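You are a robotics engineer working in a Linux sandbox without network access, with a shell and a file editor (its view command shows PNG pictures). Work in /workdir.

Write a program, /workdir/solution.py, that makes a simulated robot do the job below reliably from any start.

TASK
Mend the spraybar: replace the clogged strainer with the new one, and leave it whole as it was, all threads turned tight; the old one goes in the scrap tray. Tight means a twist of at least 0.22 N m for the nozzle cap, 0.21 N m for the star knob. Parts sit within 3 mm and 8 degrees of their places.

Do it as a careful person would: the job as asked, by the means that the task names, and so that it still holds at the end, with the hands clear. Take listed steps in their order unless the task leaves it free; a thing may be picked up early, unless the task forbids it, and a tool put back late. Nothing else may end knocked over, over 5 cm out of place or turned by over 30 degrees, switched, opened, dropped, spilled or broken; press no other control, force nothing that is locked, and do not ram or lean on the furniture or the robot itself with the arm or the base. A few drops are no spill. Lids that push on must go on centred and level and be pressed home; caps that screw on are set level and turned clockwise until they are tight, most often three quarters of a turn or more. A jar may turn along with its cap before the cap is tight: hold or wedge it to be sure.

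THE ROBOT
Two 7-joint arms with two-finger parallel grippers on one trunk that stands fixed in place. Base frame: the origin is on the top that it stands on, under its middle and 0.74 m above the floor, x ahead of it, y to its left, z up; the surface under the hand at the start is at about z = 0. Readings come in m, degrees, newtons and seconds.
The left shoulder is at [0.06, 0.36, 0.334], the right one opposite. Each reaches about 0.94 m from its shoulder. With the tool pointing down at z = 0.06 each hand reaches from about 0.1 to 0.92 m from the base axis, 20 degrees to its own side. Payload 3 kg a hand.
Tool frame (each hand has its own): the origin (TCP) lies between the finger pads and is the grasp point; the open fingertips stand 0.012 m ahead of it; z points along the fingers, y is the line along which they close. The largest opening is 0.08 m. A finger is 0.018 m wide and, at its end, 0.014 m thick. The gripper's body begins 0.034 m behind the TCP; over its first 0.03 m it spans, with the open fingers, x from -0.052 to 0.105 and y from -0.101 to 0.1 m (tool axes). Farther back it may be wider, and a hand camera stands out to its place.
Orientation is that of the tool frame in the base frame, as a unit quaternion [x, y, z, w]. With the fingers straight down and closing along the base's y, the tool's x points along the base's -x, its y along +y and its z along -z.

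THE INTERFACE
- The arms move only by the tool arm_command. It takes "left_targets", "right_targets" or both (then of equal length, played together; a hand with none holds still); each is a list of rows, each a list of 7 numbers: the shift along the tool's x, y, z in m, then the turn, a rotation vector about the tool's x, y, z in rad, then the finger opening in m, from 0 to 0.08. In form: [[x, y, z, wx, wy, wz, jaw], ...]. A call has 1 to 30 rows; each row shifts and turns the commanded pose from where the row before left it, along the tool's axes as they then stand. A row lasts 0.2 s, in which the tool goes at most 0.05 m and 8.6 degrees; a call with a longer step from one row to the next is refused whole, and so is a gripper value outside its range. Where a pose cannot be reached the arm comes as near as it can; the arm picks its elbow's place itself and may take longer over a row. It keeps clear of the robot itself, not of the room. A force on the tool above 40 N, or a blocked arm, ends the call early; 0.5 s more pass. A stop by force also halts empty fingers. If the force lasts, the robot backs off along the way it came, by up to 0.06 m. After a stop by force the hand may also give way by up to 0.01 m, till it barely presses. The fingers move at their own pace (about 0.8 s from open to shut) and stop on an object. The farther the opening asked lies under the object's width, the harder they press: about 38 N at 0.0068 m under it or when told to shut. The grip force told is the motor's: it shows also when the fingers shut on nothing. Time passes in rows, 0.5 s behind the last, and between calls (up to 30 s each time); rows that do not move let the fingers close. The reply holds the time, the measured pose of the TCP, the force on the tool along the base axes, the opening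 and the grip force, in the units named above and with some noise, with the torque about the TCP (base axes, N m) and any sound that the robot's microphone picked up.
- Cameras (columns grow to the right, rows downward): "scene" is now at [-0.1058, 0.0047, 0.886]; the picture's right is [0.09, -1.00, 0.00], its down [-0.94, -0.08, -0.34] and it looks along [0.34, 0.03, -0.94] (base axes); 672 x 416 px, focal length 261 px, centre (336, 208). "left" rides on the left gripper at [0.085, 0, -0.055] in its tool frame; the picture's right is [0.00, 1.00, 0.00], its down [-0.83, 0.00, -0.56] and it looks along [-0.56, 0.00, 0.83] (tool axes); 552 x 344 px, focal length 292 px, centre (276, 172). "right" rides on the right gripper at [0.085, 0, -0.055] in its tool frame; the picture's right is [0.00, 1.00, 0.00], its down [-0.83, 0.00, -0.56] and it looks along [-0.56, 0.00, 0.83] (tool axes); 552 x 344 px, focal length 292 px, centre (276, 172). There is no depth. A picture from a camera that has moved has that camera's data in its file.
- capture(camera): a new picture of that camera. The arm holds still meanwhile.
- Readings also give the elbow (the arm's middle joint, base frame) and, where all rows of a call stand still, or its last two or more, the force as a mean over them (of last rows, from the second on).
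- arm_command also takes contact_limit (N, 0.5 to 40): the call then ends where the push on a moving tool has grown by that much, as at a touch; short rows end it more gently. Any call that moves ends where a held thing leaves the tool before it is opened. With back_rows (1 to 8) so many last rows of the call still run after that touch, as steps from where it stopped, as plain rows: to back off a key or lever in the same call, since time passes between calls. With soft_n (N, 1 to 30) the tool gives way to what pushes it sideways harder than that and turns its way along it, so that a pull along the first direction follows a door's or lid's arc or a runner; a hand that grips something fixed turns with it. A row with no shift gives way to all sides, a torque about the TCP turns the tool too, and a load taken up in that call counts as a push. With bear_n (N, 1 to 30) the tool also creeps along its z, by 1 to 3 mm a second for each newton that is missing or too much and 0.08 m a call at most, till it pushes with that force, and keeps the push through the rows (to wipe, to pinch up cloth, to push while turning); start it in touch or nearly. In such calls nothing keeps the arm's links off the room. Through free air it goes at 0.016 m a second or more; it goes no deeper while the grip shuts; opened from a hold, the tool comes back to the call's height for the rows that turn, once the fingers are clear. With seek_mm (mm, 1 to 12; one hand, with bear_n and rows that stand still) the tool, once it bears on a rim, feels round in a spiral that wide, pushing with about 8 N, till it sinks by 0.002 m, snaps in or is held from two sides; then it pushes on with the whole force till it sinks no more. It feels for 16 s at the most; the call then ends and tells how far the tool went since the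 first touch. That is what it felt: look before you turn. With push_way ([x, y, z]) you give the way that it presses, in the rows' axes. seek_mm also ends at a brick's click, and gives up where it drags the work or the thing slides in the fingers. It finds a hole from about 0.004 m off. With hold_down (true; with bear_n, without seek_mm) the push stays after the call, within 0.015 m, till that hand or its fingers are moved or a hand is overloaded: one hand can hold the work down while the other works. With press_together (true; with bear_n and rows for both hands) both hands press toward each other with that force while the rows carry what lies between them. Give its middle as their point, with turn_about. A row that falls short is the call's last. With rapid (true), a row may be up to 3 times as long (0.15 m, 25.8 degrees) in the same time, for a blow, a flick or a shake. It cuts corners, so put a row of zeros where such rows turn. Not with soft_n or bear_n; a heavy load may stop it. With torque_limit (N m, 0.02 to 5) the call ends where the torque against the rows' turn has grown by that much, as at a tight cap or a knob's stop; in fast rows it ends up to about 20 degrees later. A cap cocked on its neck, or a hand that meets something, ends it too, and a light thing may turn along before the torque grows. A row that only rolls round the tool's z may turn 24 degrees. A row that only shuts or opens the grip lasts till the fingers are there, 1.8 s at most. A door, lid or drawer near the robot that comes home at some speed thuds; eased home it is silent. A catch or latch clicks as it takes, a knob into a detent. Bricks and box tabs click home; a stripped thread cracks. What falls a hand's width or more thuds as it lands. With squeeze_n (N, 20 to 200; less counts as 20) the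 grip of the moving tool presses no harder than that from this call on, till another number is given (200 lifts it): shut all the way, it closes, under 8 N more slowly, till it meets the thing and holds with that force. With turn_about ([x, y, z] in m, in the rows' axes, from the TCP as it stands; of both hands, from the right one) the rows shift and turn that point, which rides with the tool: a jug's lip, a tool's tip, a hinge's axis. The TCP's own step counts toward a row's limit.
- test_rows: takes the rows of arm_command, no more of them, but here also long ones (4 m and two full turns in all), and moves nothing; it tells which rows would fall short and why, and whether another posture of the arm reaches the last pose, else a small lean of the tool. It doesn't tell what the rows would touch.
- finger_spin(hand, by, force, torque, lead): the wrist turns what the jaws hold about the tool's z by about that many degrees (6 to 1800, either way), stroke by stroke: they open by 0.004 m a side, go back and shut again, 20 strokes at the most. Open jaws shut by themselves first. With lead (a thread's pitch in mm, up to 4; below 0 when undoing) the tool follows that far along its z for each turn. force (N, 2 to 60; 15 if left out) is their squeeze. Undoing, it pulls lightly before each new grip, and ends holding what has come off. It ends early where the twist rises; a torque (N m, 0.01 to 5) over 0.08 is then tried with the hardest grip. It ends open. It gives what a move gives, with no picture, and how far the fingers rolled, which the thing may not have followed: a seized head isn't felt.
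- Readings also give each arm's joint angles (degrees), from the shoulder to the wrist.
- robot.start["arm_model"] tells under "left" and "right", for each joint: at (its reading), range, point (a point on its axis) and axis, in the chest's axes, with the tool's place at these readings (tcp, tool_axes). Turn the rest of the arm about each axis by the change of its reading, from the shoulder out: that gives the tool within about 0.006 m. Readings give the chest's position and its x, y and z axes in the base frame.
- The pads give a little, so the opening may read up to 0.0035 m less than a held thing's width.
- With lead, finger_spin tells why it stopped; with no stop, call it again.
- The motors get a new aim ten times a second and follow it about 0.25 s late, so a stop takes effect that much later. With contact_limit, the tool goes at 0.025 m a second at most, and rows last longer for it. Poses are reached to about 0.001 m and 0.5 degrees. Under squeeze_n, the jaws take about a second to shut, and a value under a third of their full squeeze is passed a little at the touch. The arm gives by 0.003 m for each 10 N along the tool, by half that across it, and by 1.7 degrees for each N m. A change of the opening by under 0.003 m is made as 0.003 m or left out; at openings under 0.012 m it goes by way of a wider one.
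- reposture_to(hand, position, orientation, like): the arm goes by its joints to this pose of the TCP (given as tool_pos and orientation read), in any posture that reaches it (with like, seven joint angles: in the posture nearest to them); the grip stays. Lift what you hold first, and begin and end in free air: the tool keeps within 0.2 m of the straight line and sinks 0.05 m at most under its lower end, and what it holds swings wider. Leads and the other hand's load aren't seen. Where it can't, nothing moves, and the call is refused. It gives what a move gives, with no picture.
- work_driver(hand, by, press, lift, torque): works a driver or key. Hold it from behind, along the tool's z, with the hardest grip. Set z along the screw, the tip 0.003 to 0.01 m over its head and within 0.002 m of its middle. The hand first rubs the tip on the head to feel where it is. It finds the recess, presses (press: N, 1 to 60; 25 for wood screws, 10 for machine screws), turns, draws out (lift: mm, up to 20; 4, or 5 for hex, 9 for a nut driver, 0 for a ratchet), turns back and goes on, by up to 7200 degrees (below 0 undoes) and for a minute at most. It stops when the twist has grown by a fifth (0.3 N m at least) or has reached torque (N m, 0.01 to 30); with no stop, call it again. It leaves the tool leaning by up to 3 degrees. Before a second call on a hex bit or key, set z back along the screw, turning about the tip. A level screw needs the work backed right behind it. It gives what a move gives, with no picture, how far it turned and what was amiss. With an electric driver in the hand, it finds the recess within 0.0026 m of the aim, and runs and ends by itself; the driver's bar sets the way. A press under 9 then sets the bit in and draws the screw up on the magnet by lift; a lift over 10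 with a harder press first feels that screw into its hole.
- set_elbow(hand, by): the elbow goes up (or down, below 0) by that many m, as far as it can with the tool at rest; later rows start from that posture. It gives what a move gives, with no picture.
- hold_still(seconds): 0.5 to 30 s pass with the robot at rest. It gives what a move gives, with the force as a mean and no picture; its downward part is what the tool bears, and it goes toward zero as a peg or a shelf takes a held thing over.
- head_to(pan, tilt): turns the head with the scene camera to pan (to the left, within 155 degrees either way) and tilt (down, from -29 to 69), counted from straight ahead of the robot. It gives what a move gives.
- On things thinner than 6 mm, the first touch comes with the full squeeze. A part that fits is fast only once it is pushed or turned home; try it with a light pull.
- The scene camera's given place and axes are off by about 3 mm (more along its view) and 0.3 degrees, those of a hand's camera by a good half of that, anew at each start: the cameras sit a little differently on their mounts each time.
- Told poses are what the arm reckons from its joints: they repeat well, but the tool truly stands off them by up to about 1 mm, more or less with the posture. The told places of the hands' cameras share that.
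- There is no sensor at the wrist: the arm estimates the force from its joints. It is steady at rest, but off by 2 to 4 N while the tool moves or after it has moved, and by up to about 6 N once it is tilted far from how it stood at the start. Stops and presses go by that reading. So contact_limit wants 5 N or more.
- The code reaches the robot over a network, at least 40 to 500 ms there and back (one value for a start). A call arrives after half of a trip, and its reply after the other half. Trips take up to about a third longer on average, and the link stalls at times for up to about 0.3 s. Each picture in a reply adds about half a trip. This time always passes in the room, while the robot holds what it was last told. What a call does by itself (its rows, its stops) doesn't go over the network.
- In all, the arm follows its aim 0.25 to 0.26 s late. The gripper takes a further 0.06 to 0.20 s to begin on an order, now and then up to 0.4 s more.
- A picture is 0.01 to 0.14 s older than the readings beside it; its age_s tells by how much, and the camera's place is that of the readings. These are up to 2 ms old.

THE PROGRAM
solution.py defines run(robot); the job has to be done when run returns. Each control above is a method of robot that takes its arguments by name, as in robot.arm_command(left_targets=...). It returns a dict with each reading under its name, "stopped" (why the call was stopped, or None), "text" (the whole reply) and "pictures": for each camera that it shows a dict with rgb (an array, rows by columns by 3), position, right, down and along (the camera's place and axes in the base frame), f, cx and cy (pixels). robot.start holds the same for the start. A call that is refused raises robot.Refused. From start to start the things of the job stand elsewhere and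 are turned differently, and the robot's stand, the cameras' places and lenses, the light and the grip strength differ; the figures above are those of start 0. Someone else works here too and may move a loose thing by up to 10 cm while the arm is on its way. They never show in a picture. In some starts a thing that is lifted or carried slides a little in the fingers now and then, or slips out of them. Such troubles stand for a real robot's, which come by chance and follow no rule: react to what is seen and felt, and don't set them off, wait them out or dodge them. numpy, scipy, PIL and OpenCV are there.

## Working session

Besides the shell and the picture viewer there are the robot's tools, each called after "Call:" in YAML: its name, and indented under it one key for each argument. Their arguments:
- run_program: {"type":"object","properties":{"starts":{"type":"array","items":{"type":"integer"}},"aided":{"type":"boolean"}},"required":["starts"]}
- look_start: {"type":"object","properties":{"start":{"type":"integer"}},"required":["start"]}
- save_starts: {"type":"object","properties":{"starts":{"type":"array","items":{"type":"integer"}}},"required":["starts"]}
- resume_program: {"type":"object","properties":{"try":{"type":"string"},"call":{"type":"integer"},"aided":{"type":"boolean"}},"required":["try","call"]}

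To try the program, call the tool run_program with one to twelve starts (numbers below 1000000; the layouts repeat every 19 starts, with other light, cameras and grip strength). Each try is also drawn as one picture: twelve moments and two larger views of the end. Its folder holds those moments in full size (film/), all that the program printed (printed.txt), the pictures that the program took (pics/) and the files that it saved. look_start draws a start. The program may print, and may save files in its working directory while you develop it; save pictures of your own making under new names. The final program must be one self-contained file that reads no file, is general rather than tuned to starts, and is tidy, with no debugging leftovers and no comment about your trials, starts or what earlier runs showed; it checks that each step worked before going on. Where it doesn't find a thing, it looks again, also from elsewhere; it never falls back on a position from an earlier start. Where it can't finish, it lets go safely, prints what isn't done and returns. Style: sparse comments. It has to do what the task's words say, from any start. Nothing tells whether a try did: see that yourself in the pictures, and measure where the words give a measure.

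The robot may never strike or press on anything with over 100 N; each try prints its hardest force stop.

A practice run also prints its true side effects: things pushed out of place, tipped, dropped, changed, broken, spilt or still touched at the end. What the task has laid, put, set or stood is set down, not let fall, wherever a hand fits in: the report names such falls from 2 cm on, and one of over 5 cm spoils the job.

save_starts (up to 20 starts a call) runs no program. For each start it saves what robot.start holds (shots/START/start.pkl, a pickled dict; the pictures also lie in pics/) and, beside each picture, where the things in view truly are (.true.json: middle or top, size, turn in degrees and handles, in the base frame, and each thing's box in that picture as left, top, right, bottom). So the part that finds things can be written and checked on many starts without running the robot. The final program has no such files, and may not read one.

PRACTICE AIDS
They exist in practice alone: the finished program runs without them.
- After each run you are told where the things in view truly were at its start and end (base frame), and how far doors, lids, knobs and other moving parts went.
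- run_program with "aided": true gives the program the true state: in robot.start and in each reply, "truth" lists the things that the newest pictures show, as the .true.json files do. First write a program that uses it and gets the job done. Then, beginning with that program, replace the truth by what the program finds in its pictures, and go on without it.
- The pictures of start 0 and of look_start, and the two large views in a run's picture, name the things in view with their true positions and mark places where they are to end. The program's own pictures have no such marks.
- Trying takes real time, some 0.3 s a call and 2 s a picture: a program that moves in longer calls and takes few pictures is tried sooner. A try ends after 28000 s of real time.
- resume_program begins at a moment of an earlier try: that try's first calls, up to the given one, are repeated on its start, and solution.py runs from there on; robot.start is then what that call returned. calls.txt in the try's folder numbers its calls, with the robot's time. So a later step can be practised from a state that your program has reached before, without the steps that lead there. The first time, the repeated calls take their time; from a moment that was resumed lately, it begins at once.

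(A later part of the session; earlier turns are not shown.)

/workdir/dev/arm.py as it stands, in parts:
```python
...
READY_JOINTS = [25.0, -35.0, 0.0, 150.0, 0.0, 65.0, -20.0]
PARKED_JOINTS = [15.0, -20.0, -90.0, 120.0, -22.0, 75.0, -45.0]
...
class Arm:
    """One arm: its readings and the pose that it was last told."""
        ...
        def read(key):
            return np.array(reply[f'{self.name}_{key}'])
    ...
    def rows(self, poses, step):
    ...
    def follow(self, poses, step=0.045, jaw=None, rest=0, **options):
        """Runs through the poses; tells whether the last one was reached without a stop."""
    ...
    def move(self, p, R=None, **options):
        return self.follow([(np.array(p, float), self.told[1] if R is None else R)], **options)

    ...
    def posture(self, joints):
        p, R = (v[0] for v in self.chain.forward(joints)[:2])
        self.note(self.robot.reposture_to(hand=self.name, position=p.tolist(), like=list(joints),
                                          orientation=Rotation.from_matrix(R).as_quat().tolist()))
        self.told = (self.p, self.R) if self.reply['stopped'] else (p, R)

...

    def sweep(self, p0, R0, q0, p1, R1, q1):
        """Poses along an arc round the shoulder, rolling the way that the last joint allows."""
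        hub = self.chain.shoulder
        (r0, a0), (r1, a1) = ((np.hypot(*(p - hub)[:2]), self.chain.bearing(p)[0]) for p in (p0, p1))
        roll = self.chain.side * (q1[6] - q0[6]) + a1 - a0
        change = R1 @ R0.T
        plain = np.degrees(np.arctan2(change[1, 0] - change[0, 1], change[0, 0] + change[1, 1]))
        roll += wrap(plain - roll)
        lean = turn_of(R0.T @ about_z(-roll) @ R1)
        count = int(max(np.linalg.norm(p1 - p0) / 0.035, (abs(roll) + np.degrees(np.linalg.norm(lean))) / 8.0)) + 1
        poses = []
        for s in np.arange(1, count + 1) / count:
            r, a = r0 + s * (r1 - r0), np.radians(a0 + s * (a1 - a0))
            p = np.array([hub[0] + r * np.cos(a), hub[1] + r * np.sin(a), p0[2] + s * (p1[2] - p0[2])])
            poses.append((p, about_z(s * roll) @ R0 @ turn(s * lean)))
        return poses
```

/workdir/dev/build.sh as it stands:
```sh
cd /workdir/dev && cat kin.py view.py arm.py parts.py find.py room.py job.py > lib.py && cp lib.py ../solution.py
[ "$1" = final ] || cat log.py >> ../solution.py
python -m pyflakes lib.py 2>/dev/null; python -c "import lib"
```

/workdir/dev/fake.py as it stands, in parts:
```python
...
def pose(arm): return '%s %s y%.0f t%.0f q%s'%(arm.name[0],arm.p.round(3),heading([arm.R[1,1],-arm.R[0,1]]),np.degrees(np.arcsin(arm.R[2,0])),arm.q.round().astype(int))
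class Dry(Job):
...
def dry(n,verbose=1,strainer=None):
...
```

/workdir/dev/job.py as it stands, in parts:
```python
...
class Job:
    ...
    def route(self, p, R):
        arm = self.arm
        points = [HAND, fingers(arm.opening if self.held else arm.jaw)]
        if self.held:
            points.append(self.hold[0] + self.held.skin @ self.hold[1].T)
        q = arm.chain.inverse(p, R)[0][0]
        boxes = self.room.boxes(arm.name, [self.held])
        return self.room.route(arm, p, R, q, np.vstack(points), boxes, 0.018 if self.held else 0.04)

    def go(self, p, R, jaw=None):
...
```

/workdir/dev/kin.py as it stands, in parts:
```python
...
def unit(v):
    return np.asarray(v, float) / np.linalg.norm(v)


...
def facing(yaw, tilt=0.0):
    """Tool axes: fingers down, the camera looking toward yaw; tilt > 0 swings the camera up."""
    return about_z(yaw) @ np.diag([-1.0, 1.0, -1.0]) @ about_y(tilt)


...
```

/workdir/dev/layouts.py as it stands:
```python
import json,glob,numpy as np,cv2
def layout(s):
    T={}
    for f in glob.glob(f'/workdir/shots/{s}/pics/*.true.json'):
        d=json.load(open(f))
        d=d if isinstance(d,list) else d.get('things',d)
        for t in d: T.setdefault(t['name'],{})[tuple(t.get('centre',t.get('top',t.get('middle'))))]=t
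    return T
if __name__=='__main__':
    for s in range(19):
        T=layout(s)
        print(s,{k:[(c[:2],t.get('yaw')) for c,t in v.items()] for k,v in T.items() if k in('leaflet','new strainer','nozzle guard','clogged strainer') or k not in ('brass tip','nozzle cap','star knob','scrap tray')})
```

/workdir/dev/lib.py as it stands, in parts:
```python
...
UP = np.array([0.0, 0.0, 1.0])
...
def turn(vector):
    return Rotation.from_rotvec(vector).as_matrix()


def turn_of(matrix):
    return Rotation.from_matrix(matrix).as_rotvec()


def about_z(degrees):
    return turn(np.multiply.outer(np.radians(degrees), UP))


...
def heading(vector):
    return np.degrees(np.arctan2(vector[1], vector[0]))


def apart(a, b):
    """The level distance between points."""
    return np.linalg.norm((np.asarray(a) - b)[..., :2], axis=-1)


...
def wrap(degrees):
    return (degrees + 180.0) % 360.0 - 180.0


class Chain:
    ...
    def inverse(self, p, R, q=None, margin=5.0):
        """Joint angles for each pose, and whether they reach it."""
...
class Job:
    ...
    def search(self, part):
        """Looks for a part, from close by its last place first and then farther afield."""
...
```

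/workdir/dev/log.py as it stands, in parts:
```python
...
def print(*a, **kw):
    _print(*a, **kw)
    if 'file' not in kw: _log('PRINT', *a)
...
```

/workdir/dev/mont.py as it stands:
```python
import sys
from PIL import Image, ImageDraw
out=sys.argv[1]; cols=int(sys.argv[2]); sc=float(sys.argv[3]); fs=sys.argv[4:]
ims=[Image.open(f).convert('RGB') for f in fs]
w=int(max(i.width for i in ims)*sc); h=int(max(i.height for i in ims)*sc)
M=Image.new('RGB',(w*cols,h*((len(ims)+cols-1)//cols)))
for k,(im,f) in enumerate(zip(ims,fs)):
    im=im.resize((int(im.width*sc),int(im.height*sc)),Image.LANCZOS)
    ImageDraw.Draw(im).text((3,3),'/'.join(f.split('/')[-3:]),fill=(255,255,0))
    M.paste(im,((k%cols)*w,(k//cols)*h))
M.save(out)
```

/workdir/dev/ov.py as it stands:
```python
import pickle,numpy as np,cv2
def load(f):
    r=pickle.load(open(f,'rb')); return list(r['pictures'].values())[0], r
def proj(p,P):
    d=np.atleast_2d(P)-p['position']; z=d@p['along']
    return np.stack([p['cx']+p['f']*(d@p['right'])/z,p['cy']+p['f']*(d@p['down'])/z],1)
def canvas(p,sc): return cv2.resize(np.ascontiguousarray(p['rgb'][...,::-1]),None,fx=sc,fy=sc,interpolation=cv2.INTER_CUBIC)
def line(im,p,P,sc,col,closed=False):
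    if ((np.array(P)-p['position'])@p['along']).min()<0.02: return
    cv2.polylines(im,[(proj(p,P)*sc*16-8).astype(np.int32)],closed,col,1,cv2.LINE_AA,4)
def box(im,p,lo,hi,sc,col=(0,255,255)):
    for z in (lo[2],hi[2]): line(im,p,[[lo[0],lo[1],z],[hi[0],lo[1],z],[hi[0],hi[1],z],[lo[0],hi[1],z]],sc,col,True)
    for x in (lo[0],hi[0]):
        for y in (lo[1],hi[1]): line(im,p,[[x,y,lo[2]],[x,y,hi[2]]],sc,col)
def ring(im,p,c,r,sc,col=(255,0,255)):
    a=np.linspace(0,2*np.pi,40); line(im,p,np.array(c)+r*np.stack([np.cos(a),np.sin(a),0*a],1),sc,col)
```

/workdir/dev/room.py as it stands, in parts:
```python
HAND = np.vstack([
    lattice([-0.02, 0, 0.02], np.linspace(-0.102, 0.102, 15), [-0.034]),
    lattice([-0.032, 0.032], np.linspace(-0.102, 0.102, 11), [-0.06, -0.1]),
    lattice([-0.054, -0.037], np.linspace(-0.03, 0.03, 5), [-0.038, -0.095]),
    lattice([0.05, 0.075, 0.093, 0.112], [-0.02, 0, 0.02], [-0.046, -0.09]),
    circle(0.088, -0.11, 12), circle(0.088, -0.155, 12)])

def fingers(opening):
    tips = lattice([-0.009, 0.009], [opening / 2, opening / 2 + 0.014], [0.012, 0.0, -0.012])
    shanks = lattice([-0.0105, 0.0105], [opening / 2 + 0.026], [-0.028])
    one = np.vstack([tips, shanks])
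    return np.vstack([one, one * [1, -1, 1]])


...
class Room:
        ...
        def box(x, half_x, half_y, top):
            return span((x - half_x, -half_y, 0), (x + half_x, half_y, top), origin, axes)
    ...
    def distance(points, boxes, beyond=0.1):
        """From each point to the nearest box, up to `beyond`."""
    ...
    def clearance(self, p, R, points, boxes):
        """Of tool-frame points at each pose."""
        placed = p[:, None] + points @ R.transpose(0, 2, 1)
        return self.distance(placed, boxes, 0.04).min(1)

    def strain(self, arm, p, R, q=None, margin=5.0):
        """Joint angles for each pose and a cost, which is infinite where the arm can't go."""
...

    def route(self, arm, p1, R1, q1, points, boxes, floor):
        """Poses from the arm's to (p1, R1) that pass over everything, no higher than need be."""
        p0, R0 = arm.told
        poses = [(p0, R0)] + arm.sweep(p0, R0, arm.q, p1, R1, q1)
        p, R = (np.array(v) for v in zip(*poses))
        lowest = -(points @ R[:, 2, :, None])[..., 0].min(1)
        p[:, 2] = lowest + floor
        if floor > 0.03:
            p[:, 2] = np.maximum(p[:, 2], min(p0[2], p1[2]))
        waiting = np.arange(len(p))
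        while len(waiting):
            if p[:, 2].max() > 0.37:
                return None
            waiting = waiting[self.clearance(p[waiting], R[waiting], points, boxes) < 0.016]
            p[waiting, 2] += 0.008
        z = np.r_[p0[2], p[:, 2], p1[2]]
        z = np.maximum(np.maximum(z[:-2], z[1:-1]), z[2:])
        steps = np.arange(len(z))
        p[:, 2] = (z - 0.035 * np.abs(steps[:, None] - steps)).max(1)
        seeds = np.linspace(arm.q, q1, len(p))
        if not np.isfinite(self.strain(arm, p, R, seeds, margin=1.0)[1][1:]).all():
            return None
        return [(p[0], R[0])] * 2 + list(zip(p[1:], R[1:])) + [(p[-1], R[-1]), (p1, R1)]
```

View /tmp/m.png

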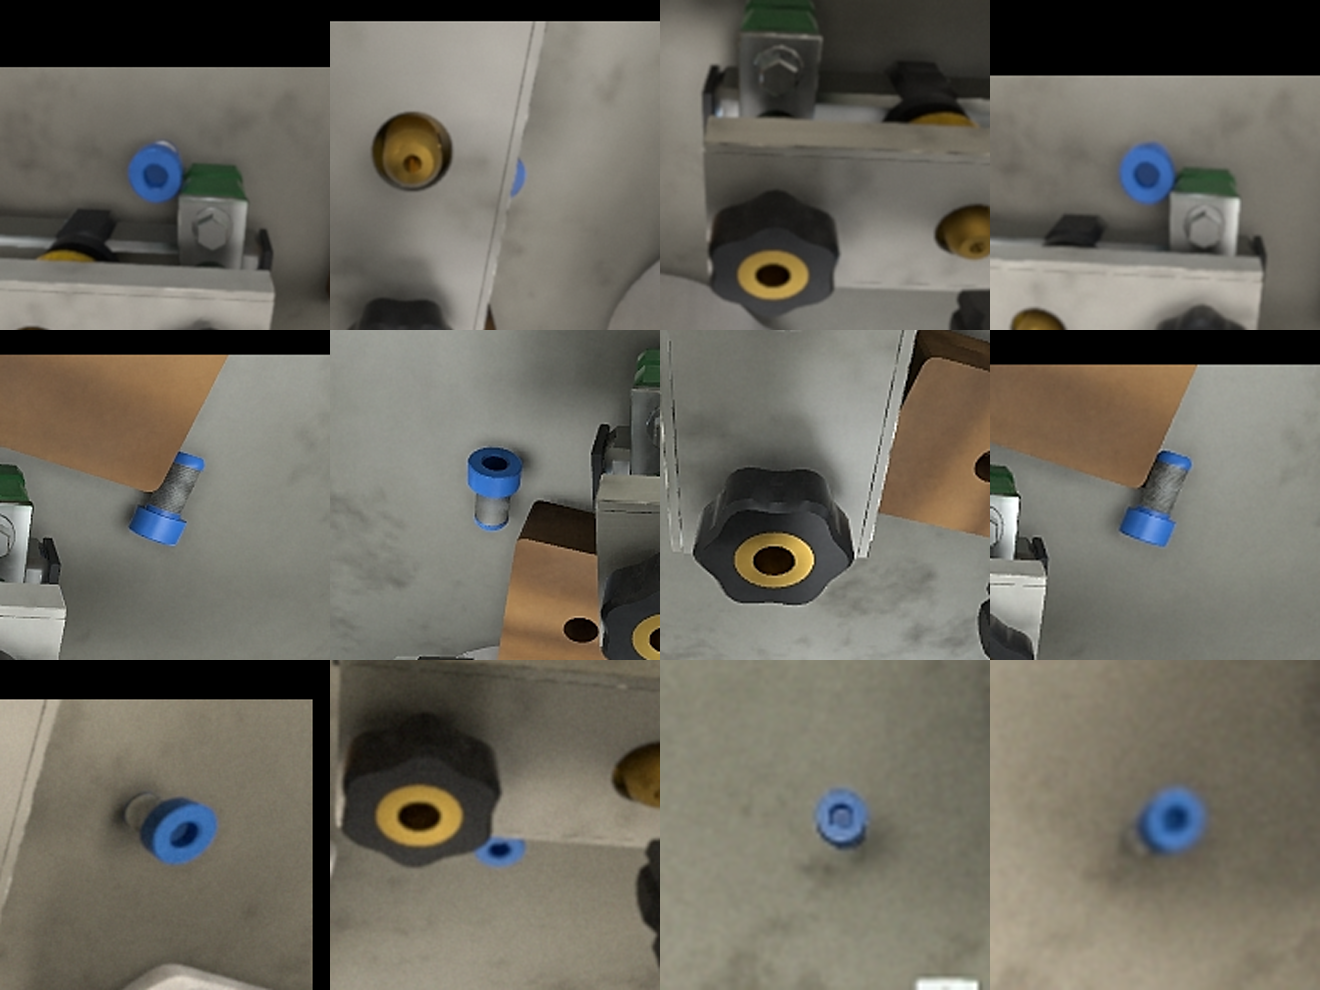

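```bash
cd /workdir/dev && python - <<'E'
s=open('arm.py').read()
i=s.index("    def sweep(")
s=s[:i]+'''    def sweep(self, p1, R1, q1, via=None):
        """Poses along arcs round the shoulder, rolling the way that the last joint allows; with a via, only there."""
        (p0, R0), hub = self.told, self.chain.shoulder
        swing = self.chain.bearing(p1)[0] - self.chain.bearing(p0)[0]
        roll = self.chain.side * (q1[6] - self.q[6]) + swing
        change = R1 @ R0.T
        roll += wrap(heading([change[0, 0] + change[1, 1], change[1, 0] - change[0, 1]]) - roll)
        lean = turn_of(R0.T @ about_z(-roll) @ R1)
        stops = [(p0, 0), (p1, 1)] if via is None else [(p0, 0), (via, 0), (via, 1), (p1, 1)]
        keys = np.array([[apart(p, hub), self.chain.bearing(p)[0], share] for p, share in stops])
        track = [keys[:1]]
        for a, b in zip(keys, keys[1:]):
            r, bearing, share = np.abs(b - a)
            degrees = bearing + share * (abs(roll - swing) + np.degrees(np.linalg.norm(lean)))
            count = int(max(np.hypot(r, np.radians(bearing) * b[0]) / 0.025, degrees / 8.0)) + 1
            track.append(np.linspace(a, b, count + 1)[1:])
        r, bearing, share = np.vstack(track).T
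        p = hub + r[:, None] * about_z(bearing)[:, :, 0]
        R = about_z(bearing - bearing[0] + share * (roll - swing)) @ R0 @ turn(share[:, None] * lean)
        return p, R, self.q + share[:, None] * (q1 - self.q)
'''
open('arm.py','w').write(s)
s=open('room.py').read()
i=s.index("    def route(")
s=s[:i]+'''    def overpass(self, arm, p1, R1, q1, via, points, boxes, floor):
        """Poses from the arm's to (p1, R1) that pass over everything, no higher than need be; or None."""
        p0, R0 = arm.told
        p, R, seeds = arm.sweep(p1, R1, q1, via)
        ends = self.clearance(np.array([p0, p1]), np.array([R0, R1]), points, boxes) - 0.0005
        need = np.minimum(0.016, np.minimum(ends[0] + 0.15 * apart(p, p0), ends[1] + 0.15 * apart(p, p1)))
        need = np.maximum(need, 0.002)
        p[:, 2] = floor - (points @ R[:, 2, :, None])[..., 0].min(1)
        if floor > 0.03:
            p[:, 2] = np.maximum(p[:, 2], min(p0[2], p1[2]))
        p[[0, -1], 2] = p0[2], p1[2]
        steps = np.arange(len(p))
        while p[:, 2].max() < 0.37:
            short = self.clearance(p, R, points, boxes) < need
            if not short.any():
                z = np.r_[p[0, 2], p[:, 2], p[-1, 2]]
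                z = np.maximum(np.maximum(z[:-2], z[1:-1]), z[2:])
                p[:, 2] = (z - 0.025 * np.abs(steps[:, None] - steps)).max(1)
                way = [(at, R0) for at in np.linspace(p0, p[0], 4)[1:]] + list(zip(p, R))
                way += [(at, R1) for at in np.linspace(p[-1], p1, 4)[:-1]]
                clear = self.clearance(*map(np.array, zip(*way)), points, boxes).min() >= min(0.002, *ends)
                if clear and np.isfinite(self.strain(arm, p, R, seeds, margin=1.0)[1][1:]).all():
                    return [*zip(p, R), (p1, R1)]
                return None
            p[short, 2] += 0.008
        return None

    def route(self, arm, p1, R1, points, boxes, floor):
        """A low way to (p1, R1), direct or by a place where there is room to turn; or None."""
        q1, p0 = arm.chain.inverse(p1, R1)[0][0], arm.told[0]
        best = np.inf, None
        for via in [None, *((p0 + p1) / 2 + DETOURS), *(p0 + DETOURS[:4]), *(p1 + DETOURS[:4])]:
            poses = self.overpass(arm, p1, R1, q1, via, points, boxes, floor)
            if poses:
                top = max(p[2] for p, _ in poses)
                best = min(best, (top + len(poses) / 2000, poses), key=lambda way: way[0])
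                if top < max(p0[2], p1[2], 0.16) + 0.02:
                    break
        return best[1]
'''
s=s.replace("\n\ndef fingers(","""
DETOURS = np.array([[0.1, 0, 0], [0, -0.1, 0], [0, 0.1, 0], [-0.1, 0, 0], [0.1, -0.15, 0], [0.1, 0.15, 0], [0.22, 0, 0]])


def fingers(""",1).replace("])\n\nDETOURS","])\nDETOURS")
open('room.py','w').write(s)
s=open('job.py').read()
s=s.replace("""        q = arm.chain.inverse(p, R)[0][0]
        boxes = self.room.boxes(arm.name, [self.held])
        return self.room.route(arm, p, R, q, np.vstack(points), boxes, 0.018 if self.held else 0.04)
""","""        boxes = self.room.boxes(arm.name, [self.held])
        return self.room.route(arm, p, R, np.vstack(points), boxes, 0.018 if self.held else 0.04)
""")
open('job.py','w').write(s)
E
sh build.sh; export OMP_NUM_THREADS=1; (python fake.py 1 0 2 3 5 6 > /tmp/a.txt 2>&1 & python fake.py 1 11 12 16 18 4 >/tmp/b.txt 2>&1; wait); cat /tmp/a.txt /tmp/b.txt | grep -v -e 'clogged strainer [lr]' | cut -c1-170
```

```text
layout 0
   put  guard r [ 0.4   -0.54   0.013] y90 t0 q[ -28   21    0  155    0    3 -118]
   take new strainer r [0.203 0.364 0.036] y-135 t-15 q[  75   68    3   52    5   73 -150]
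   TROUBLE no way to [0.21 0.05 0.12]
   rows 540 cpu 101 top {'right': 0.14, 'left ': 0.15, 'guard': 0.2, 'cap': 0.14, 'tip': 0.12, 'clogg': 0.16, 'new s': 0.05}
layout 2
   put  guard r [0.18  0.16  0.013] y90 t0 q[ 77  33   0 128   0  19 -13]
   take new strainer r [0.267 0.467 0.035] y-105 t25 q[  76   73    0   53    0   29 -179]
   put  new strainer r [0.312 0.145 0.082] y-0 t25 q[ 51  32   8 113  22  52  42]
   put  guard r [0.31  0.1   0.095] y90 t0 q[ 62  20   0 133   0  28 -28]
   rows 792 cpu 70 top {'right': 0.14, 'left ': 0.14, 'guard': 0.14, 'cap': 0.14, 'tip': 0.12, 'clogg': 0.15, 'new s': 0.16}
layout 3
   put  guard r [ 0.44  -0.5    0.013] y90 t0 q[ -20   23    0  152    0    6 -110]
   take new strainer r [0.11  0.194 0.036] y-30 t15 q[ 70  32  14 127  22  17  90]
   put  new strainer r [0.211 0.096 0.083] y45 t15 q[ 67  20   3 131   8  43  19]
   put  guard r [0.21  0.05  0.095] y90 t0 q[ 70  10   0 149   0  21 -20]
   rows 889 cpu 82 top {'right': 0.14, 'left ': 0.14, 'guard': 0.3, 'cap': 0.14, 'tip': 0.12, 'clogg': 0.16, 'new s': 0.16}
layout 5
   put  guard r [ 0.44  -0.42   0.013] y90 t-0 q[ -9  21   0 155   0   3 -99]
   TROUBLE no hand fits at the new strainer
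   rows 406 cpu 110 top {'right': 0.14, 'left ': 0.14, 'guard': 0.26, 'cap': 0.13, 'tip': 0.12, 'clogg': 0.16}
layout 6
   TROUBLE no way to [0.31 0.1  0.13]
   rows 133 cpu 25 top {'right': 0.14, 'left ': 0.14}
layout 11
   put  guard r [ 0.46  -0.38   0.013] y90 t-0 q[ -3  22   0 153   0   5 -93]
   TROUBLE no way to [0.16 0.2  0.03]
   rows 284 cpu 108 top {'right': 0.14, 'left ': 0.14, 'guard': 0.3, 'cap': 0.13}
layout 12
   put  guard r [ 0.42  -0.52   0.013] y90 t-0 q[ -24   22    0  154    0    4 -114]
   take new strainer l [0.272 0.108 0.036] y-0 t15 q[ 40  13   9 159  27  20  23]
   put  new strainer l [0.211 0.094 0.083] y-45 t15 q[ 58   0   1 163   7  31   8]
   put  guard r [0.21  0.05  0.095] y90 t0 q[ 70  10   0 149   0  21 -20]
   rows 823 cpu 91 top {'right': 0.14, 'left ': 0.14, 'guard': 0.23, 'cap': 0.14, 'tip': 0.12, 'clogg': 0.16, 'new s': 0.13}
layout 16
   put  guard r [ 0.4   -0.54   0.013] y90 t0 q[ -28   21    0  155    0    3 -118]
   take new strainer r [0.196 0.191 0.036] y-0 t-15 q[ 90  33 -12 123 -21  23  99]
   TROUBLE no way to [0.26 0.05 0.12]
   rows 432 cpu 70 top {'right': 0.14, 'left ': 0.14, 'guard': 0.21, 'cap': 0.13, 'tip': 0.12, 'clogg': 0.16, 'new s': 0.05}
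layout 18
   put  guard r [ 0.48  -0.2    0.013] y90 t0 q[ 21  26   0 144   0  10 -69]
   TROUBLE no hand fits at the new strainer
   rows 507 cpu 42 top {'right': 0.14, 'left ': 0.14, 'guard': 0.14, 'cap': 0.14, 'tip': 0.12, 'clogg': 0.15}
layout 4
   put  guard r [ 0.46  -0.3    0.013] y90 t0 q[  9  23   0 152   0   6 -81]
   take new strainer r [0.21  0.078 0.038] y15 t-0 q[ 71  22   0 143   0  15  56]
   put  new strainer r [0.31  0.145 0.084] y-0 t-0 q[ 64  26   0 124   0  30  64]
   put  guard r [0.31  0.1   0.095] y90 t-0 q[ 61  20   0 133   0  28 -29]
   rows 766 cpu 12 top {'right': 0.14, 'left ': 0.14, 'guard': 0.14, 'cap': 0.14, 'tip': 0.12, 'clogg': 0.15, 'new s': 0.13}
```

Call:
save_starts:
  starts: [29,30,49,24,43]

```text
shots/29: start.pkl, pics/000_scene.true.json, pics/000_right.true.json, pics/000_left.true.json
shots/30: start.pkl, pics/000_scene.true.json, pics/000_right.true.json, pics/000_left.true.json
shots/49: start.pkl, pics/000_scene.true.json, pics/000_right.true.json, pics/000_left.true.json
shots/24: start.pkl, pics/000_scene.true.json, pics/000_right.true.json, pics/000_left.true.json
shots/43: start.pkl, pics/000_scene.true.json, pics/000_right.true.json, pics/000_left.true.json
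```

```bash
cd /workdir/dev && python - <<'E'
from layouts import *
for s in (10,29,11,30,49,5,24,43):
    T=layout(s); b=np.array(list(T['nozzle guard'])[0])
    n=list(T.get('new strainer',{}).values())
    L=list(T['leaflet'].values())[0]
    print(s,'bar',b[:2],'new',[(t['centre'],t['tilt']) for t in n],'block',[(t['centre'],t['yaw']) for t in T.get('strainer block',{}).values()],'leaf',L['centre'][:2],L['yaw'])
E
cd /workdir; python - <<'E'
import sys; sys.path.insert(0,'/workdir/dev')
from ov import *
import pickle
ims=[]
for n,c in ((5,(.183,.314,.02)),(24,(.183,.314,.02)),(14,(.108,.258,.02)),(0,(.2,.34,.02))):
    p=pickle.load(open(f'shots/{n}/start.pkl','rb'))['pictures']['scene']
    u=proj(p,c)[0]; x,y=int(u[0]),int(u[1]); h=45
    ims.append(cv2.resize(np.ascontiguousarray(p['rgb'][y-h:y+h,x-h:x+h,::-1]),(340,340),interpolation=cv2.INTER_CUBIC))
cv2.imwrite('/tmp/m.png',np.hstack(ims))
E
```

```text
10 bar [0.26 0.1 ] new [([0.223, 0.265, 0.017], 0)] block [([0.25, 0.39, 0.015], -90.0)] leaf [0.573, 0.162] -107.0
29 bar [0.26 0.1 ] new [([0.223, 0.265, 0.017], 0)] block [([0.25, 0.39, 0.015], -90.0)] leaf [0.573, 0.161] -107.0
11 bar [0.26 0.1 ] new [([0.233, 0.361, 0.009], 82)] block [([0.174, 0.324, 0.015], -104.0)] leaf [0.439, 0.115] -100.0
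30 bar [0.26 0.1 ] new [([0.233, 0.361, 0.009], 82)] block [([0.174, 0.324, 0.015], -104.0)] leaf [0.439, 0.115] -100.0
49 bar [0.26 0.1 ] new [([0.233, 0.361, 0.009], 82)] block [([0.174, 0.324, 0.015], -104.0)] leaf [0.439, 0.115] -100.0
5 bar [0.21 0.05] new [([0.183, 0.314, 0.017], 0)] block [] leaf [0.454, 0.132] -99.0
24 bar [0.21 0.05] new [([0.183, 0.314, 0.017], 0)] block [([0.196, 0.373, 0.015], -70.0)] leaf [0.454, 0.132] -99.0
43 bar [0.21 0.05] new [] block [([0.196, 0.373, 0.015], -70.0)] leaf [0.454, 0.132] -99.0
```

View /tmp/m.png

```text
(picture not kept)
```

```bash
cd /workdir/dev && cat > why.py <<'E'
import sys; sys.path.insert(0,'/workdir/dev')
from fake import *
def worst(room,arm,held,p,R,pts):
    G=list(room.things.items())+[('base '+n,[b]) for n,b in room.bases.items() if n!=arm.name]+[(q.name,[q.box()]) for q in room.parts if q.foot is not None and q is not held]
    c={n:room.distance(p+pts@R.T,b) for n,b in G}
    m=min(c,key=lambda n:c[n].min()); return m,round(float(c[m].min()),4),pts[c[m].argmin()]
def go(s,p,R,jaw=None):
    try: Job.go(s,p,R,jaw)
    except Trouble:
        arm=s.arm; q=arm.chain.inverse(p,R)[0][0]
        pts=[HAND,fingers(arm.opening if s.held else arm.jaw)]
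        if s.held: pts.append(s.hold[0]+s.held.skin@s.hold[1].T)
        pts=np.vstack(pts)
        print('  from',pose(arm),'to',p.round(3),'y%.0f t%.0f'%(heading([R[1,1],-R[0,1]]),np.degrees(np.arcsin(R[2,0]))),q.round(),'held',s.held and s.held.name,'jaw',arm.jaw)
        print('   ends',worst(s.room,arm,s.held,*arm.told,pts),worst(s.room,arm,s.held,p,R,pts))
        for h in (.04,.08): print('   raised',h,worst(s.room,arm,s.held,arm.told[0]+h*UP,arm.told[1],pts),worst(s.room,arm,s.held,p+h*UP,R,pts))
        raise
Dry.go=go
for n in sys.argv[1:]: dry(int(n),0)
E
export OMP_NUM_THREADS=1; (python why.py 0 6 > /tmp/a.txt 2>&1 & python why.py 11 16 >/tmp/b.txt 2>&1; wait); cat /tmp/a.txt /tmp/b.txt | cut -c1-200
```

```text
layout 0
  from r [0.203 0.364 0.05 ] y-135 t-15 q[  75   66    3   53    5   74 -150] to [0.211 0.046 0.118] y-135 t-15 [  66.   10.    2.  140.    8.   44. -163.] held new strainer jaw 0.0
   ends ('base left', 0.0079, array([-0.044, -0.076, -0.155])) ('necks', 0.007, array([0.015, 0.007, 0.033]))
   raised 0.04 ('base left', 0.0, array([-0.044, -0.076, -0.11 ])) ('necks', 0.047, array([0.015, 0.007, 0.033]))
   raised 0.08 ('base left', 0.0, array([-0.032, -0.102, -0.1  ])) ('necks', 0.087, array([0.015, 0.007, 0.033]))
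   TROUBLE no way to [0.21 0.05 0.12]
   rows 540 cpu 93 top {'right': 0.14, 'left ': 0.15, 'guard': 0.2, 'cap': 0.14, 'tip': 0.12, 'clogg': 0.16, 'new s': 0.05}
layout 6
  from r [0.16  0.2   0.047] y-90 t0 q[  80   31    0  122    0   27 -190] to [0.31  0.1   0.132] y90 t0 [ 61.  15.   0. 133.  -0.  32. -29.] held None jaw 0.08
   ends ('base left', 0.0, array([ 0.076, -0.044, -0.155])) ('guard', 0.0283, array([-0.009,  0.04 ,  0.012]))
   raised 0.04 ('base left', 0.0, array([ 0.076, -0.044, -0.155])) ('guard', 0.0657, array([-0.009,  0.04 ,  0.012]))
   raised 0.08 ('base left', 0.0, array([ 0.075, -0.02 , -0.09 ])) ('leaflet', 0.0976, array([-0.02 , -0.102, -0.034]))
   TROUBLE no way to [0.31 0.1  0.13]
   rows 133 cpu 23 top {'right': 0.14, 'left ': 0.14}
layout 11
  from r [0.26  0.145 0.13 ] y180 t-0 q[  68   17    0  129    0   34 -112] to [0.16  0.2   0.032] y-0 t-0 [ 80.  34.   0. 121.   0.  25.  80.] held cap jaw 0.0
   ends ('tip', 0.0083, array([-0.012,  0.012,  0.02 ])) ('base left', 0.013, array([ 0.044,  0.076, -0.155]))
   raised 0.04 ('tip', 0.048, array([-0.012,  0.012,  0.02 ])) ('base left', 0.0, array([ 0.044,  0.076, -0.155]))
   raised 0.08 ('leaflet', 0.0858, array([ 0.112,  0.02 , -0.046])) ('base left', 0.0, array([ 0.032,  0.082, -0.1  ]))
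   TROUBLE no way to [0.16 0.2  0.03]
   rows 284 cpu 101 top {'right': 0.14, 'left ': 0.14, 'guard': 0.3, 'cap': 0.13}
layout 16
  from r [0.196 0.191 0.05 ] y-0 t-15 q[ 89  31 -12 123 -21  24  99] to [0.261 0.046 0.118] y-135 t-15 [  61.   12.    2.  136.    6.   46. -167.] held new strainer jaw 0.0
   ends ('base left', 0.012, array([ 0.044,  0.076, -0.155])) ('necks', 0.007, array([-0.003,  0.   ,  0.038]))
   raised 0.04 ('base left', 0.0028, array([ 0.044,  0.076, -0.155])) ('necks', 0.047, array([-0.003,  0.   ,  0.038]))
   raised 0.08 ('base left', 0.0, array([ 0.032,  0.082, -0.1  ])) ('leaflet', 0.0852, array([ 0.112,  0.02 , -0.046]))
   TROUBLE no way to [0.26 0.05 0.12]
   rows 432 cpu 59 top {'right': 0.14, 'left ': 0.14, 'guard': 0.21, 'cap': 0.13, 'tip': 0.12, 'clogg': 0.16, 'new s': 0.05}
```

```bash
cd /workdir/dev && cat kin.py view.py arm.py > ../solution.py && cat >> ../solution.py <<'E'

def run(robot):
    out=open('log.txt','w')
    right,left=arms=[Arm(robot,'right'),Arm(robot,'left')]
    for arm in arms:
        hub, z = arm.chain.shoulder, np.clip(arm.p[2], 0.30, 0.35)
        o = unit((arm.p - hub) * [1, 1, 0])
        arm.follow([(np.r_[(arm.p - 0.03 * o)[:2], z], arm.R), (np.r_[(hub + 0.37 * o)[:2], 0.34], arm.R)], jaw=0.08)
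    left.posture(PARKED_JOINTS); right.posture(READY_JOINTS)
    hub=left.chain.shoulder*[1,1,0]
    first=True
    for z in (0.04,0.12,0.2):
      for b in (-70,-45,-10):
        for dy,tilt in ((0,0),(90,0),(-90,0),(180,0),(0,-20),(180,25),(180,45)):
            d=about_z(b)[:,0]; yaw=b+dy; R=facing(yaw,tilt); p=hub+0.24*d+z*UP
            q,ok=right.chain.inverse(p,R)
            if not ok[0]: print(z,b,dy,tilt,'noik',file=out); continue
            P,RR,_=right.sweep(p,R,q[0]); idx=np.linspace(0,len(P)-1,6).astype(int)[1:]
            poses=[(np.r_[P[i][:2],0.3],RR[i]) for i in idx]+[(p-0.008*k*d,R) for k in range(24)]
            p0,R0=right.told; rows=[]
            for pp,RRR in poses:
                rows.append([float(v) for v in (*(R0.T@(pp-p0)),*turn_of(R0.T@RRR),0.03)]); p0,R0=pp,RRR
            try:
                r=robot.test_rows(right_targets=rows)
                if first: print({k:v for k,v in r.items() if k!='pictures'},file=out); first=False
                print(z,b,dy,tilt,repr(r['text'][:400]),file=out,flush=True)
            except robot.Refused as e: print(z,b,dy,tilt,'refused',e,file=out)
    right.move([.3,-.05,.3],facing(90))
    robot.capture(camera='scene')
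    right.move([.3,-.05,.3],facing(60,45))
    robot.capture(camera='right')
    robot.capture(camera='scene')
E
```

```text
(no output)
```

Call:
run_program:
  starts: [4]
  aided: true

```text
start 4: the program ran to its end; ended at 27 s after 70 calls; force stops 0; side effects: none; picture: runs/019_start4/film.png
truly, at the start (base frame, m): new strainer middle [0.21, 0.078, 0.017], turned 91.0 degrees; brass tip middle [0.31, 0.145, 0.09], turned -90.0 degrees; brass tip middle [0.31, 0.055, 0.09], turned -90.0 degrees; brass tip middle [0.31, -0.035, 0.09], turned -90.0 degrees; nozzle guard middle [0.31, 0.1, 0.089], turned -90.0 degrees; star knob middle [0.31, 0.288, 0.105], turned -90.0 degrees; star knob middle [0.31, -0.088, 0.105], turned -90.0 degrees; scrap tray top [0.31, -0.235, 0.004], turned -90.0 degrees; leaflet middle [0.635, 0.126, 0.133], turned -71.0 degrees; strainer block middle [0.3, 0.39, 0.015], turned -90.0 degrees; scrap tray middle [0.31, -0.235, 0.014], turned -90.0 degrees
truly, at the end (base frame, m): new strainer middle [0.21, 0.078, 0.017], turned 91.0 degrees; brass tip middle [0.31, 0.145, 0.09], turned -90.0 degrees; brass tip middle [0.31, 0.055, 0.09], turned -90.0 degrees; brass tip middle [0.31, -0.035, 0.09], turned -90.0 degrees; nozzle guard middle [0.31, 0.1, 0.089], turned -90.0 degrees; nozzle cap middle [0.31, -0.035, 0.075], turned -90.0 degrees; star knob middle [0.31, 0.288, 0.105], turned -90.0 degrees; star knob middle [0.31, -0.088, 0.105], turned -90.0 degrees; scrap tray top [0.31, -0.235, 0.004], turned -90.0 degrees; scrap tray middle [0.31, -0.235, 0.014], turned -90.0 degrees; leaflet middle [0.635, 0.126, 0.133], turned -71.0 degrees
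```

```bash
cd /workdir && head -c 1500 runs/019_start4/log.txt; echo; echo; cut -c1-210 runs/019_start4/log.txt | tail -n +3 | head -24; ls runs/019_start4/pics runs/019_start4/film
```

```text
{'stopped': None, 'text': 'right hand would fall short: row 6, 7, 8, 9, 10, 11, 12, 13, 14, 15, 16, 17, 18, 19, 20, 21, 22, 23, 24, 25, 26, 27, 28, 29 (row 6: joint 7 at its end (1 is at the shoulder); short by 0.194 m and 0.0 degrees; no clear posture reaches the last pose from here)', 'right hand would fall short': 'row 6, 7, 8, 9, 10, 11, 12, 13, 14, 15, 16, 17, 18, 19, 20, 21, 22, 23, 24, 25, 26, 27, 28, 29 (row 6: joint 7 at its end (1 is at the shoulder); short by 0.194 m and 0.0 degrees; no clear posture reaches the last pose from here)', 'truth': [{'name': 'new strainer', 'centre': [0.21, 0.078, 0.017], 'size': [0.021, 0.021, 0.034], 'yaw': 91.0, 'tilt': 0, 'foot_top_z': [0.0, 0.034]}, {'name': 'brass tip', 'centre': [0.31, 0.145, 0.09], 'size': [0.021, 0.021, 0.024], 'yaw': -90.0, 'tilt': 0, 'foot_top_z': [0.078, 0.102]}, {'name': 'brass tip', 'centre': [0.31, 0.055, 0.09], 'size': [0.021, 0.021, 0.024], 'yaw': -90.0, 'tilt': 0, 'foot_top_z': [0.078, 0.102]}, {'name': 'brass tip', 'centre': [0.31, -0.035, 0.09], 'size': [0.021, 0.021, 0.024], 'yaw': -90.0, 'tilt': 0, 'foot_top_z': [0.078, 0.102]}, {'name': 'nozzle guard', 'centre': [0.31, 0.1, 0.089], 'size': [0.412, 0.05, 0.013], 'yaw': -90.0, 'tilt': 0, 'foot_top_z': [0.083, 0.096]}, {'name': 'star knob', 'centre': [0.31, 0.288, 0.105], 'size': [0.032, 0.032, 0.018], 'yaw': -90.0, 'tilt': 0, 'foot_top_z': [0.096, 0.114]}, {'name': 'star knob', 'centre': [0.31, -0.088, 0.105], 'size': [0.032, 0.032, 0.018], 'yaw': -

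0.04 -70 90 0 "right hand would fall short: row 11, 12, 13, 14, 15, 16, 17, 18, 19, 20, 21, 22, 23, 24, 25, 26, 27, 28, 29 (row 11: the arm would meet the robot's body; short by 0.009 m and 0.0 degrees; no clea
0.04 -70 -90 0 "right hand would fall short: row 11, 12, 13, 14, 15, 16, 17, 18, 19, 20, 21, 22, 23, 24, 25, 26, 27, 28, 29 (row 11: the arm would meet the robot's body; short by 0.006 m and 0.0 degrees; no cle
0.04 -70 180 0 "right hand would fall short: row 17, 18, 19, 20, 21, 22, 23, 24, 25, 26, 27, 28, 29 (row 17: the arm would meet the robot's body; short by 0.005 m and 0.0 degrees; no clear posture reaches the l
0.04 -70 0 -20 'right hand would fall short: row 5, 6, 7, 8, 9, 10, 11, 12, 13, 14, 15, 16, 17, 18, 19, 20, 21, 22, 23, 24, 25, 26, 27, 28, 29 (row 5: the arm would meet the other arm; short by 0.004 m and 2.0 
0.04 -70 180 25 'right hand would fall short: row 6, 7, 8, 9, 10, 11, 12, 13, 14, 15, 16, 17, 18, 19, 20, 21, 22, 23, 24, 25, 26, 27, 28, 29 (row 6: the arm would meet the other arm; short by 0.184 m and 0.0 de
0.04 -70 180 45 'right hand would fall short: row 5, 6, 7, 8, 9, 10, 11, 12, 13, 14, 15, 16, 17, 18, 19, 20, 21, 22, 23, 24, 25, 26, 27, 28, 29 (row 5: the arm would meet the other arm; short by 0.015 m and 2.0
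0.04 -45 0 0 "right hand would fall short: row 10, 11, 12, 13, 14, 15, 16, 17, 18, 19, 20, 21, 22, 23, 24, 25, 26, 27, 28, 29 (row 10: the arm would meet the robot's body; short by 0.007 m and 0.0 degrees; no c
0.04 -45 90 0 "right hand would fall short: row 11, 12, 13, 14, 15, 16, 17, 18, 19, 20, 21, 22, 23, 24, 25, 26, 27, 28, 29 (row 11: the arm would meet the robot's body; short by 0.01 m and 0.0 degrees; no clear
0.04 -45 -90 0 "right hand would fall short: row 11, 12, 13, 14, 15, 16, 17, 18, 19, 20, 21, 22, 23, 24, 25, 26, 27, 28, 29 (row 11: the arm would meet the robot's body; short by 0.006 m and 0.0 degrees; no cle
0.04 -45 180 0 "right hand would fall short: row 17, 18, 19, 20, 21, 22, 23, 24, 25, 26, 27, 28, 29 (row 17: the arm would meet the robot's body; short by 0.006 m and 0.0 degrees; no clear posture reaches the l
0.04 -45 0 -20 'right hand would fall short: row 6, 7, 8, 9, 10, 11, 12, 13, 14, 15, 16, 17, 18, 19, 20, 21, 22, 23, 24, 25, 26, 27, 28, 29 (row 6: the arm would meet the other arm; short by 0.184 m and 0.0 deg
0.04 -45 180 25 "right hand would fall short: row 11, 12, 13, 14, 15, 16, 17, 18, 19, 20, 21, 22, 23, 24, 25, 26, 27, 28, 29 (row 11: the arm would meet the robot's body; short by 0.005 m and 0.0 degrees; no cl
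0.04 -45 180 45 'right hand would fall short: row 5, 6, 7, 8, 9, 10, 11, 12, 13, 14, 15, 16, 17, 18, 19, 20, 21, 22, 23, 24, 25, 26, 27, 28, 29 (row 5: the arm would meet the other arm; short by 0.006 m and 1.0
0.04 -10 0 0 "right hand would fall short: row 10, 11, 12, 13, 14, 15, 16, 17, 18, 19, 20, 21, 22, 23, 24, 25, 26, 27, 28, 29 (row 10: the arm would meet the robot's body; short by 0.005 m and 0.0 degrees; no c
0.04 -10 90 0 "right hand would fall short: row 11, 12, 13, 14, 15, 16, 17, 18, 19, 20, 21, 22, 23, 24, 25, 26, 27, 28, 29 (row 11: the arm would meet the robot's body; short by 0.007 m and 0.0 degrees; no clea
0.04 -10 -90 0 "right hand would fall short: row 11, 12, 13, 14, 15, 16, 17, 18, 19, 20, 21, 22, 23, 24, 25, 26, 27, 28, 29 (row 11: the arm would meet the robot's body; short by 0.004 m and 0.0 degrees; no cle
0.04 -10 180 0 "right hand would fall short: row 17, 18, 19, 20, 21, 22, 23, 24, 25, 26, 27, 28, 29 (row 17: the arm would meet the robot's body; short by 0.004 m and 0.0 degrees; no clear posture reaches the l
0.04 -10 0 -20 "right hand would fall short: row 8, 9, 10, 11, 12, 13, 14, 15, 16, 17, 18, 19, 20, 21, 22, 23, 24, 25, 26, 27, 28, 29 (row 8: the arm would meet the robot's body; short by 0.006 m and 0.0 degree
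0.04 -10 180 25 'right hand would fall short: row 11, 12, 13, 14, 15, 16, 17, 18, 19, 20, 21, 22, 23, 24, 25, 26, 27, 28, 29 (row 11: the arm would meet the other arm; short by 0.003 m and 0.0 degrees; no clear
0.04 -10 180 45 'right hand would fall short: row 5, 6, 7, 8, 9, 10, 11, 12, 13, 14, 15, 16, 17, 18, 19, 20, 21, 22, 23, 24, 25, 26, 27, 28, 29 (row 5: the arm would meet the other arm; short by 0.031 m and 6.0
0.12 -70 0 0 'right hand would fall short: row 6, 7, 8, 9, 15, 16, 17, 18, 19, 20, 21, 22, 23, 24, 25, 26, 27, 28, 29 (row 6: joint 7 at its end (1 is at the shoulder); short by 0.118 m and 0.0 degrees; no clea
0.12 -70 90 0 'right hand would fall short: row 15, 16, 17, 18, 19, 20, 21, 22, 23, 24, 25, 26, 27, 28, 29 (row 15: the arm would meet the other arm; short by 0.003 m and 0.0 degrees; no clear posture reaches t
0.12 -70 -90 0 'right hand would fall short: row 16, 17, 18, 19, 20, 21, 22, 23, 24, 25, 26, 27, 28, 29 (row 16: the arm would meet the other arm; short by 0.01 m and 0.0 degrees; no clear posture reaches the l
0.12 -70 180 0 'right hand would fall short: row 16, 17, 18, 19, 20, 21, 22, 23, 24, 25, 26, 27, 28, 29 (row 16: the arm would meet the other arm; short by 0.008 m and 0.0 degrees; no clear posture reaches the 
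runs/019_start4/film:
00_0s.png
01_7s.png
02_7s.png
03_12s.png
04_17s.png
05_17s.png
06_24s.png
07_24s.png
08_24s.png
09_27s.png
10_27s.png
11_27s.png

runs/019_start4/pics:
000_left.json
000_left.png
000_right.json
000_right.png
000_scene.json
000_scene.png
071_scene.json
071_scene.png
073_right.json
073_right.png
074_scene.json
074_scene.png
```

```bash
cd /workdir && python - <<'E'
import re
T={}
for l in open('runs/019_start4/log.txt').read().split('\n')[1:]:
    if not l: continue
    z,b,dy,t=l.split()[:4]
    m=re.search(r'\(row (\d+): (.*?); short by ([\d.]+) m',l)
    if m:
        k=int(m[1]); w='body' if 'body' in m[2] else 'arm' if 'other' in m[2] else m[2][:7]
        v='%s %.3f'%(w,0.24-0.008*(k-6)+float(m[3])) if k>6 else '%s r%d'%(w,k)
    else: v=l[14:30]
    T.setdefault((z,b),[]).append('%-13s'%v)
print('        ',*['%-13s'%(x,) for x in ((0,0),(90,0),(-90,0),(180,0),(0,-20),(180,25),(180,45))])
for k,v in T.items(): print('%4s %3s'%k,*v)
E
python dev/mont.py /tmp/m.png 2 1 runs/019_start4/pics/07{1,4}_scene.png runs/019_start4/film/{07_24s,11_27s}.png
```

```text
         (0, 0)        (90, 0)       (-90, 0)      (180, 0)      (0, -20)      (180, 25)     (180, 45)    
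0.04 -70 joint 7 r6    body 0.209    body 0.206    body 0.157    arm r5        arm r6        arm r5       
0.04 -45 body 0.215    body 0.210    body 0.206    body 0.158    arm r6        body 0.205    arm r5       
0.04 -10 body 0.213    body 0.207    body 0.204    body 0.156    body 0.230    arm 0.203     arm r5       
0.12 -70 joint 7 r6    arm 0.171     arm 0.170     arm 0.168     arm r5        arm r6        arm r5       
0.12 -45 arm 0.179     arm 0.171     arm 0.171     arm 0.135     arm r6        arm 0.236     arm r5       
0.12 -10 arm 0.182     arm 0.183     arm 0.183     arm 0.144     body 0.230    arm 0.216     arm r5       
 0.2 -70 ik            arm 0.206     arm 0.214     arm 0.170     arm r5        arm r6        arm r5       
 0.2 -45 arm 0.169     arm 0.177     arm 0.178     arm 0.142     noik          arm 0.215     arm r5       
 0.2 -10 arm 0.160     arm 0.176     arm 0.167     arm 0.136     arm 0.216     arm 0.224     arm r5       
```

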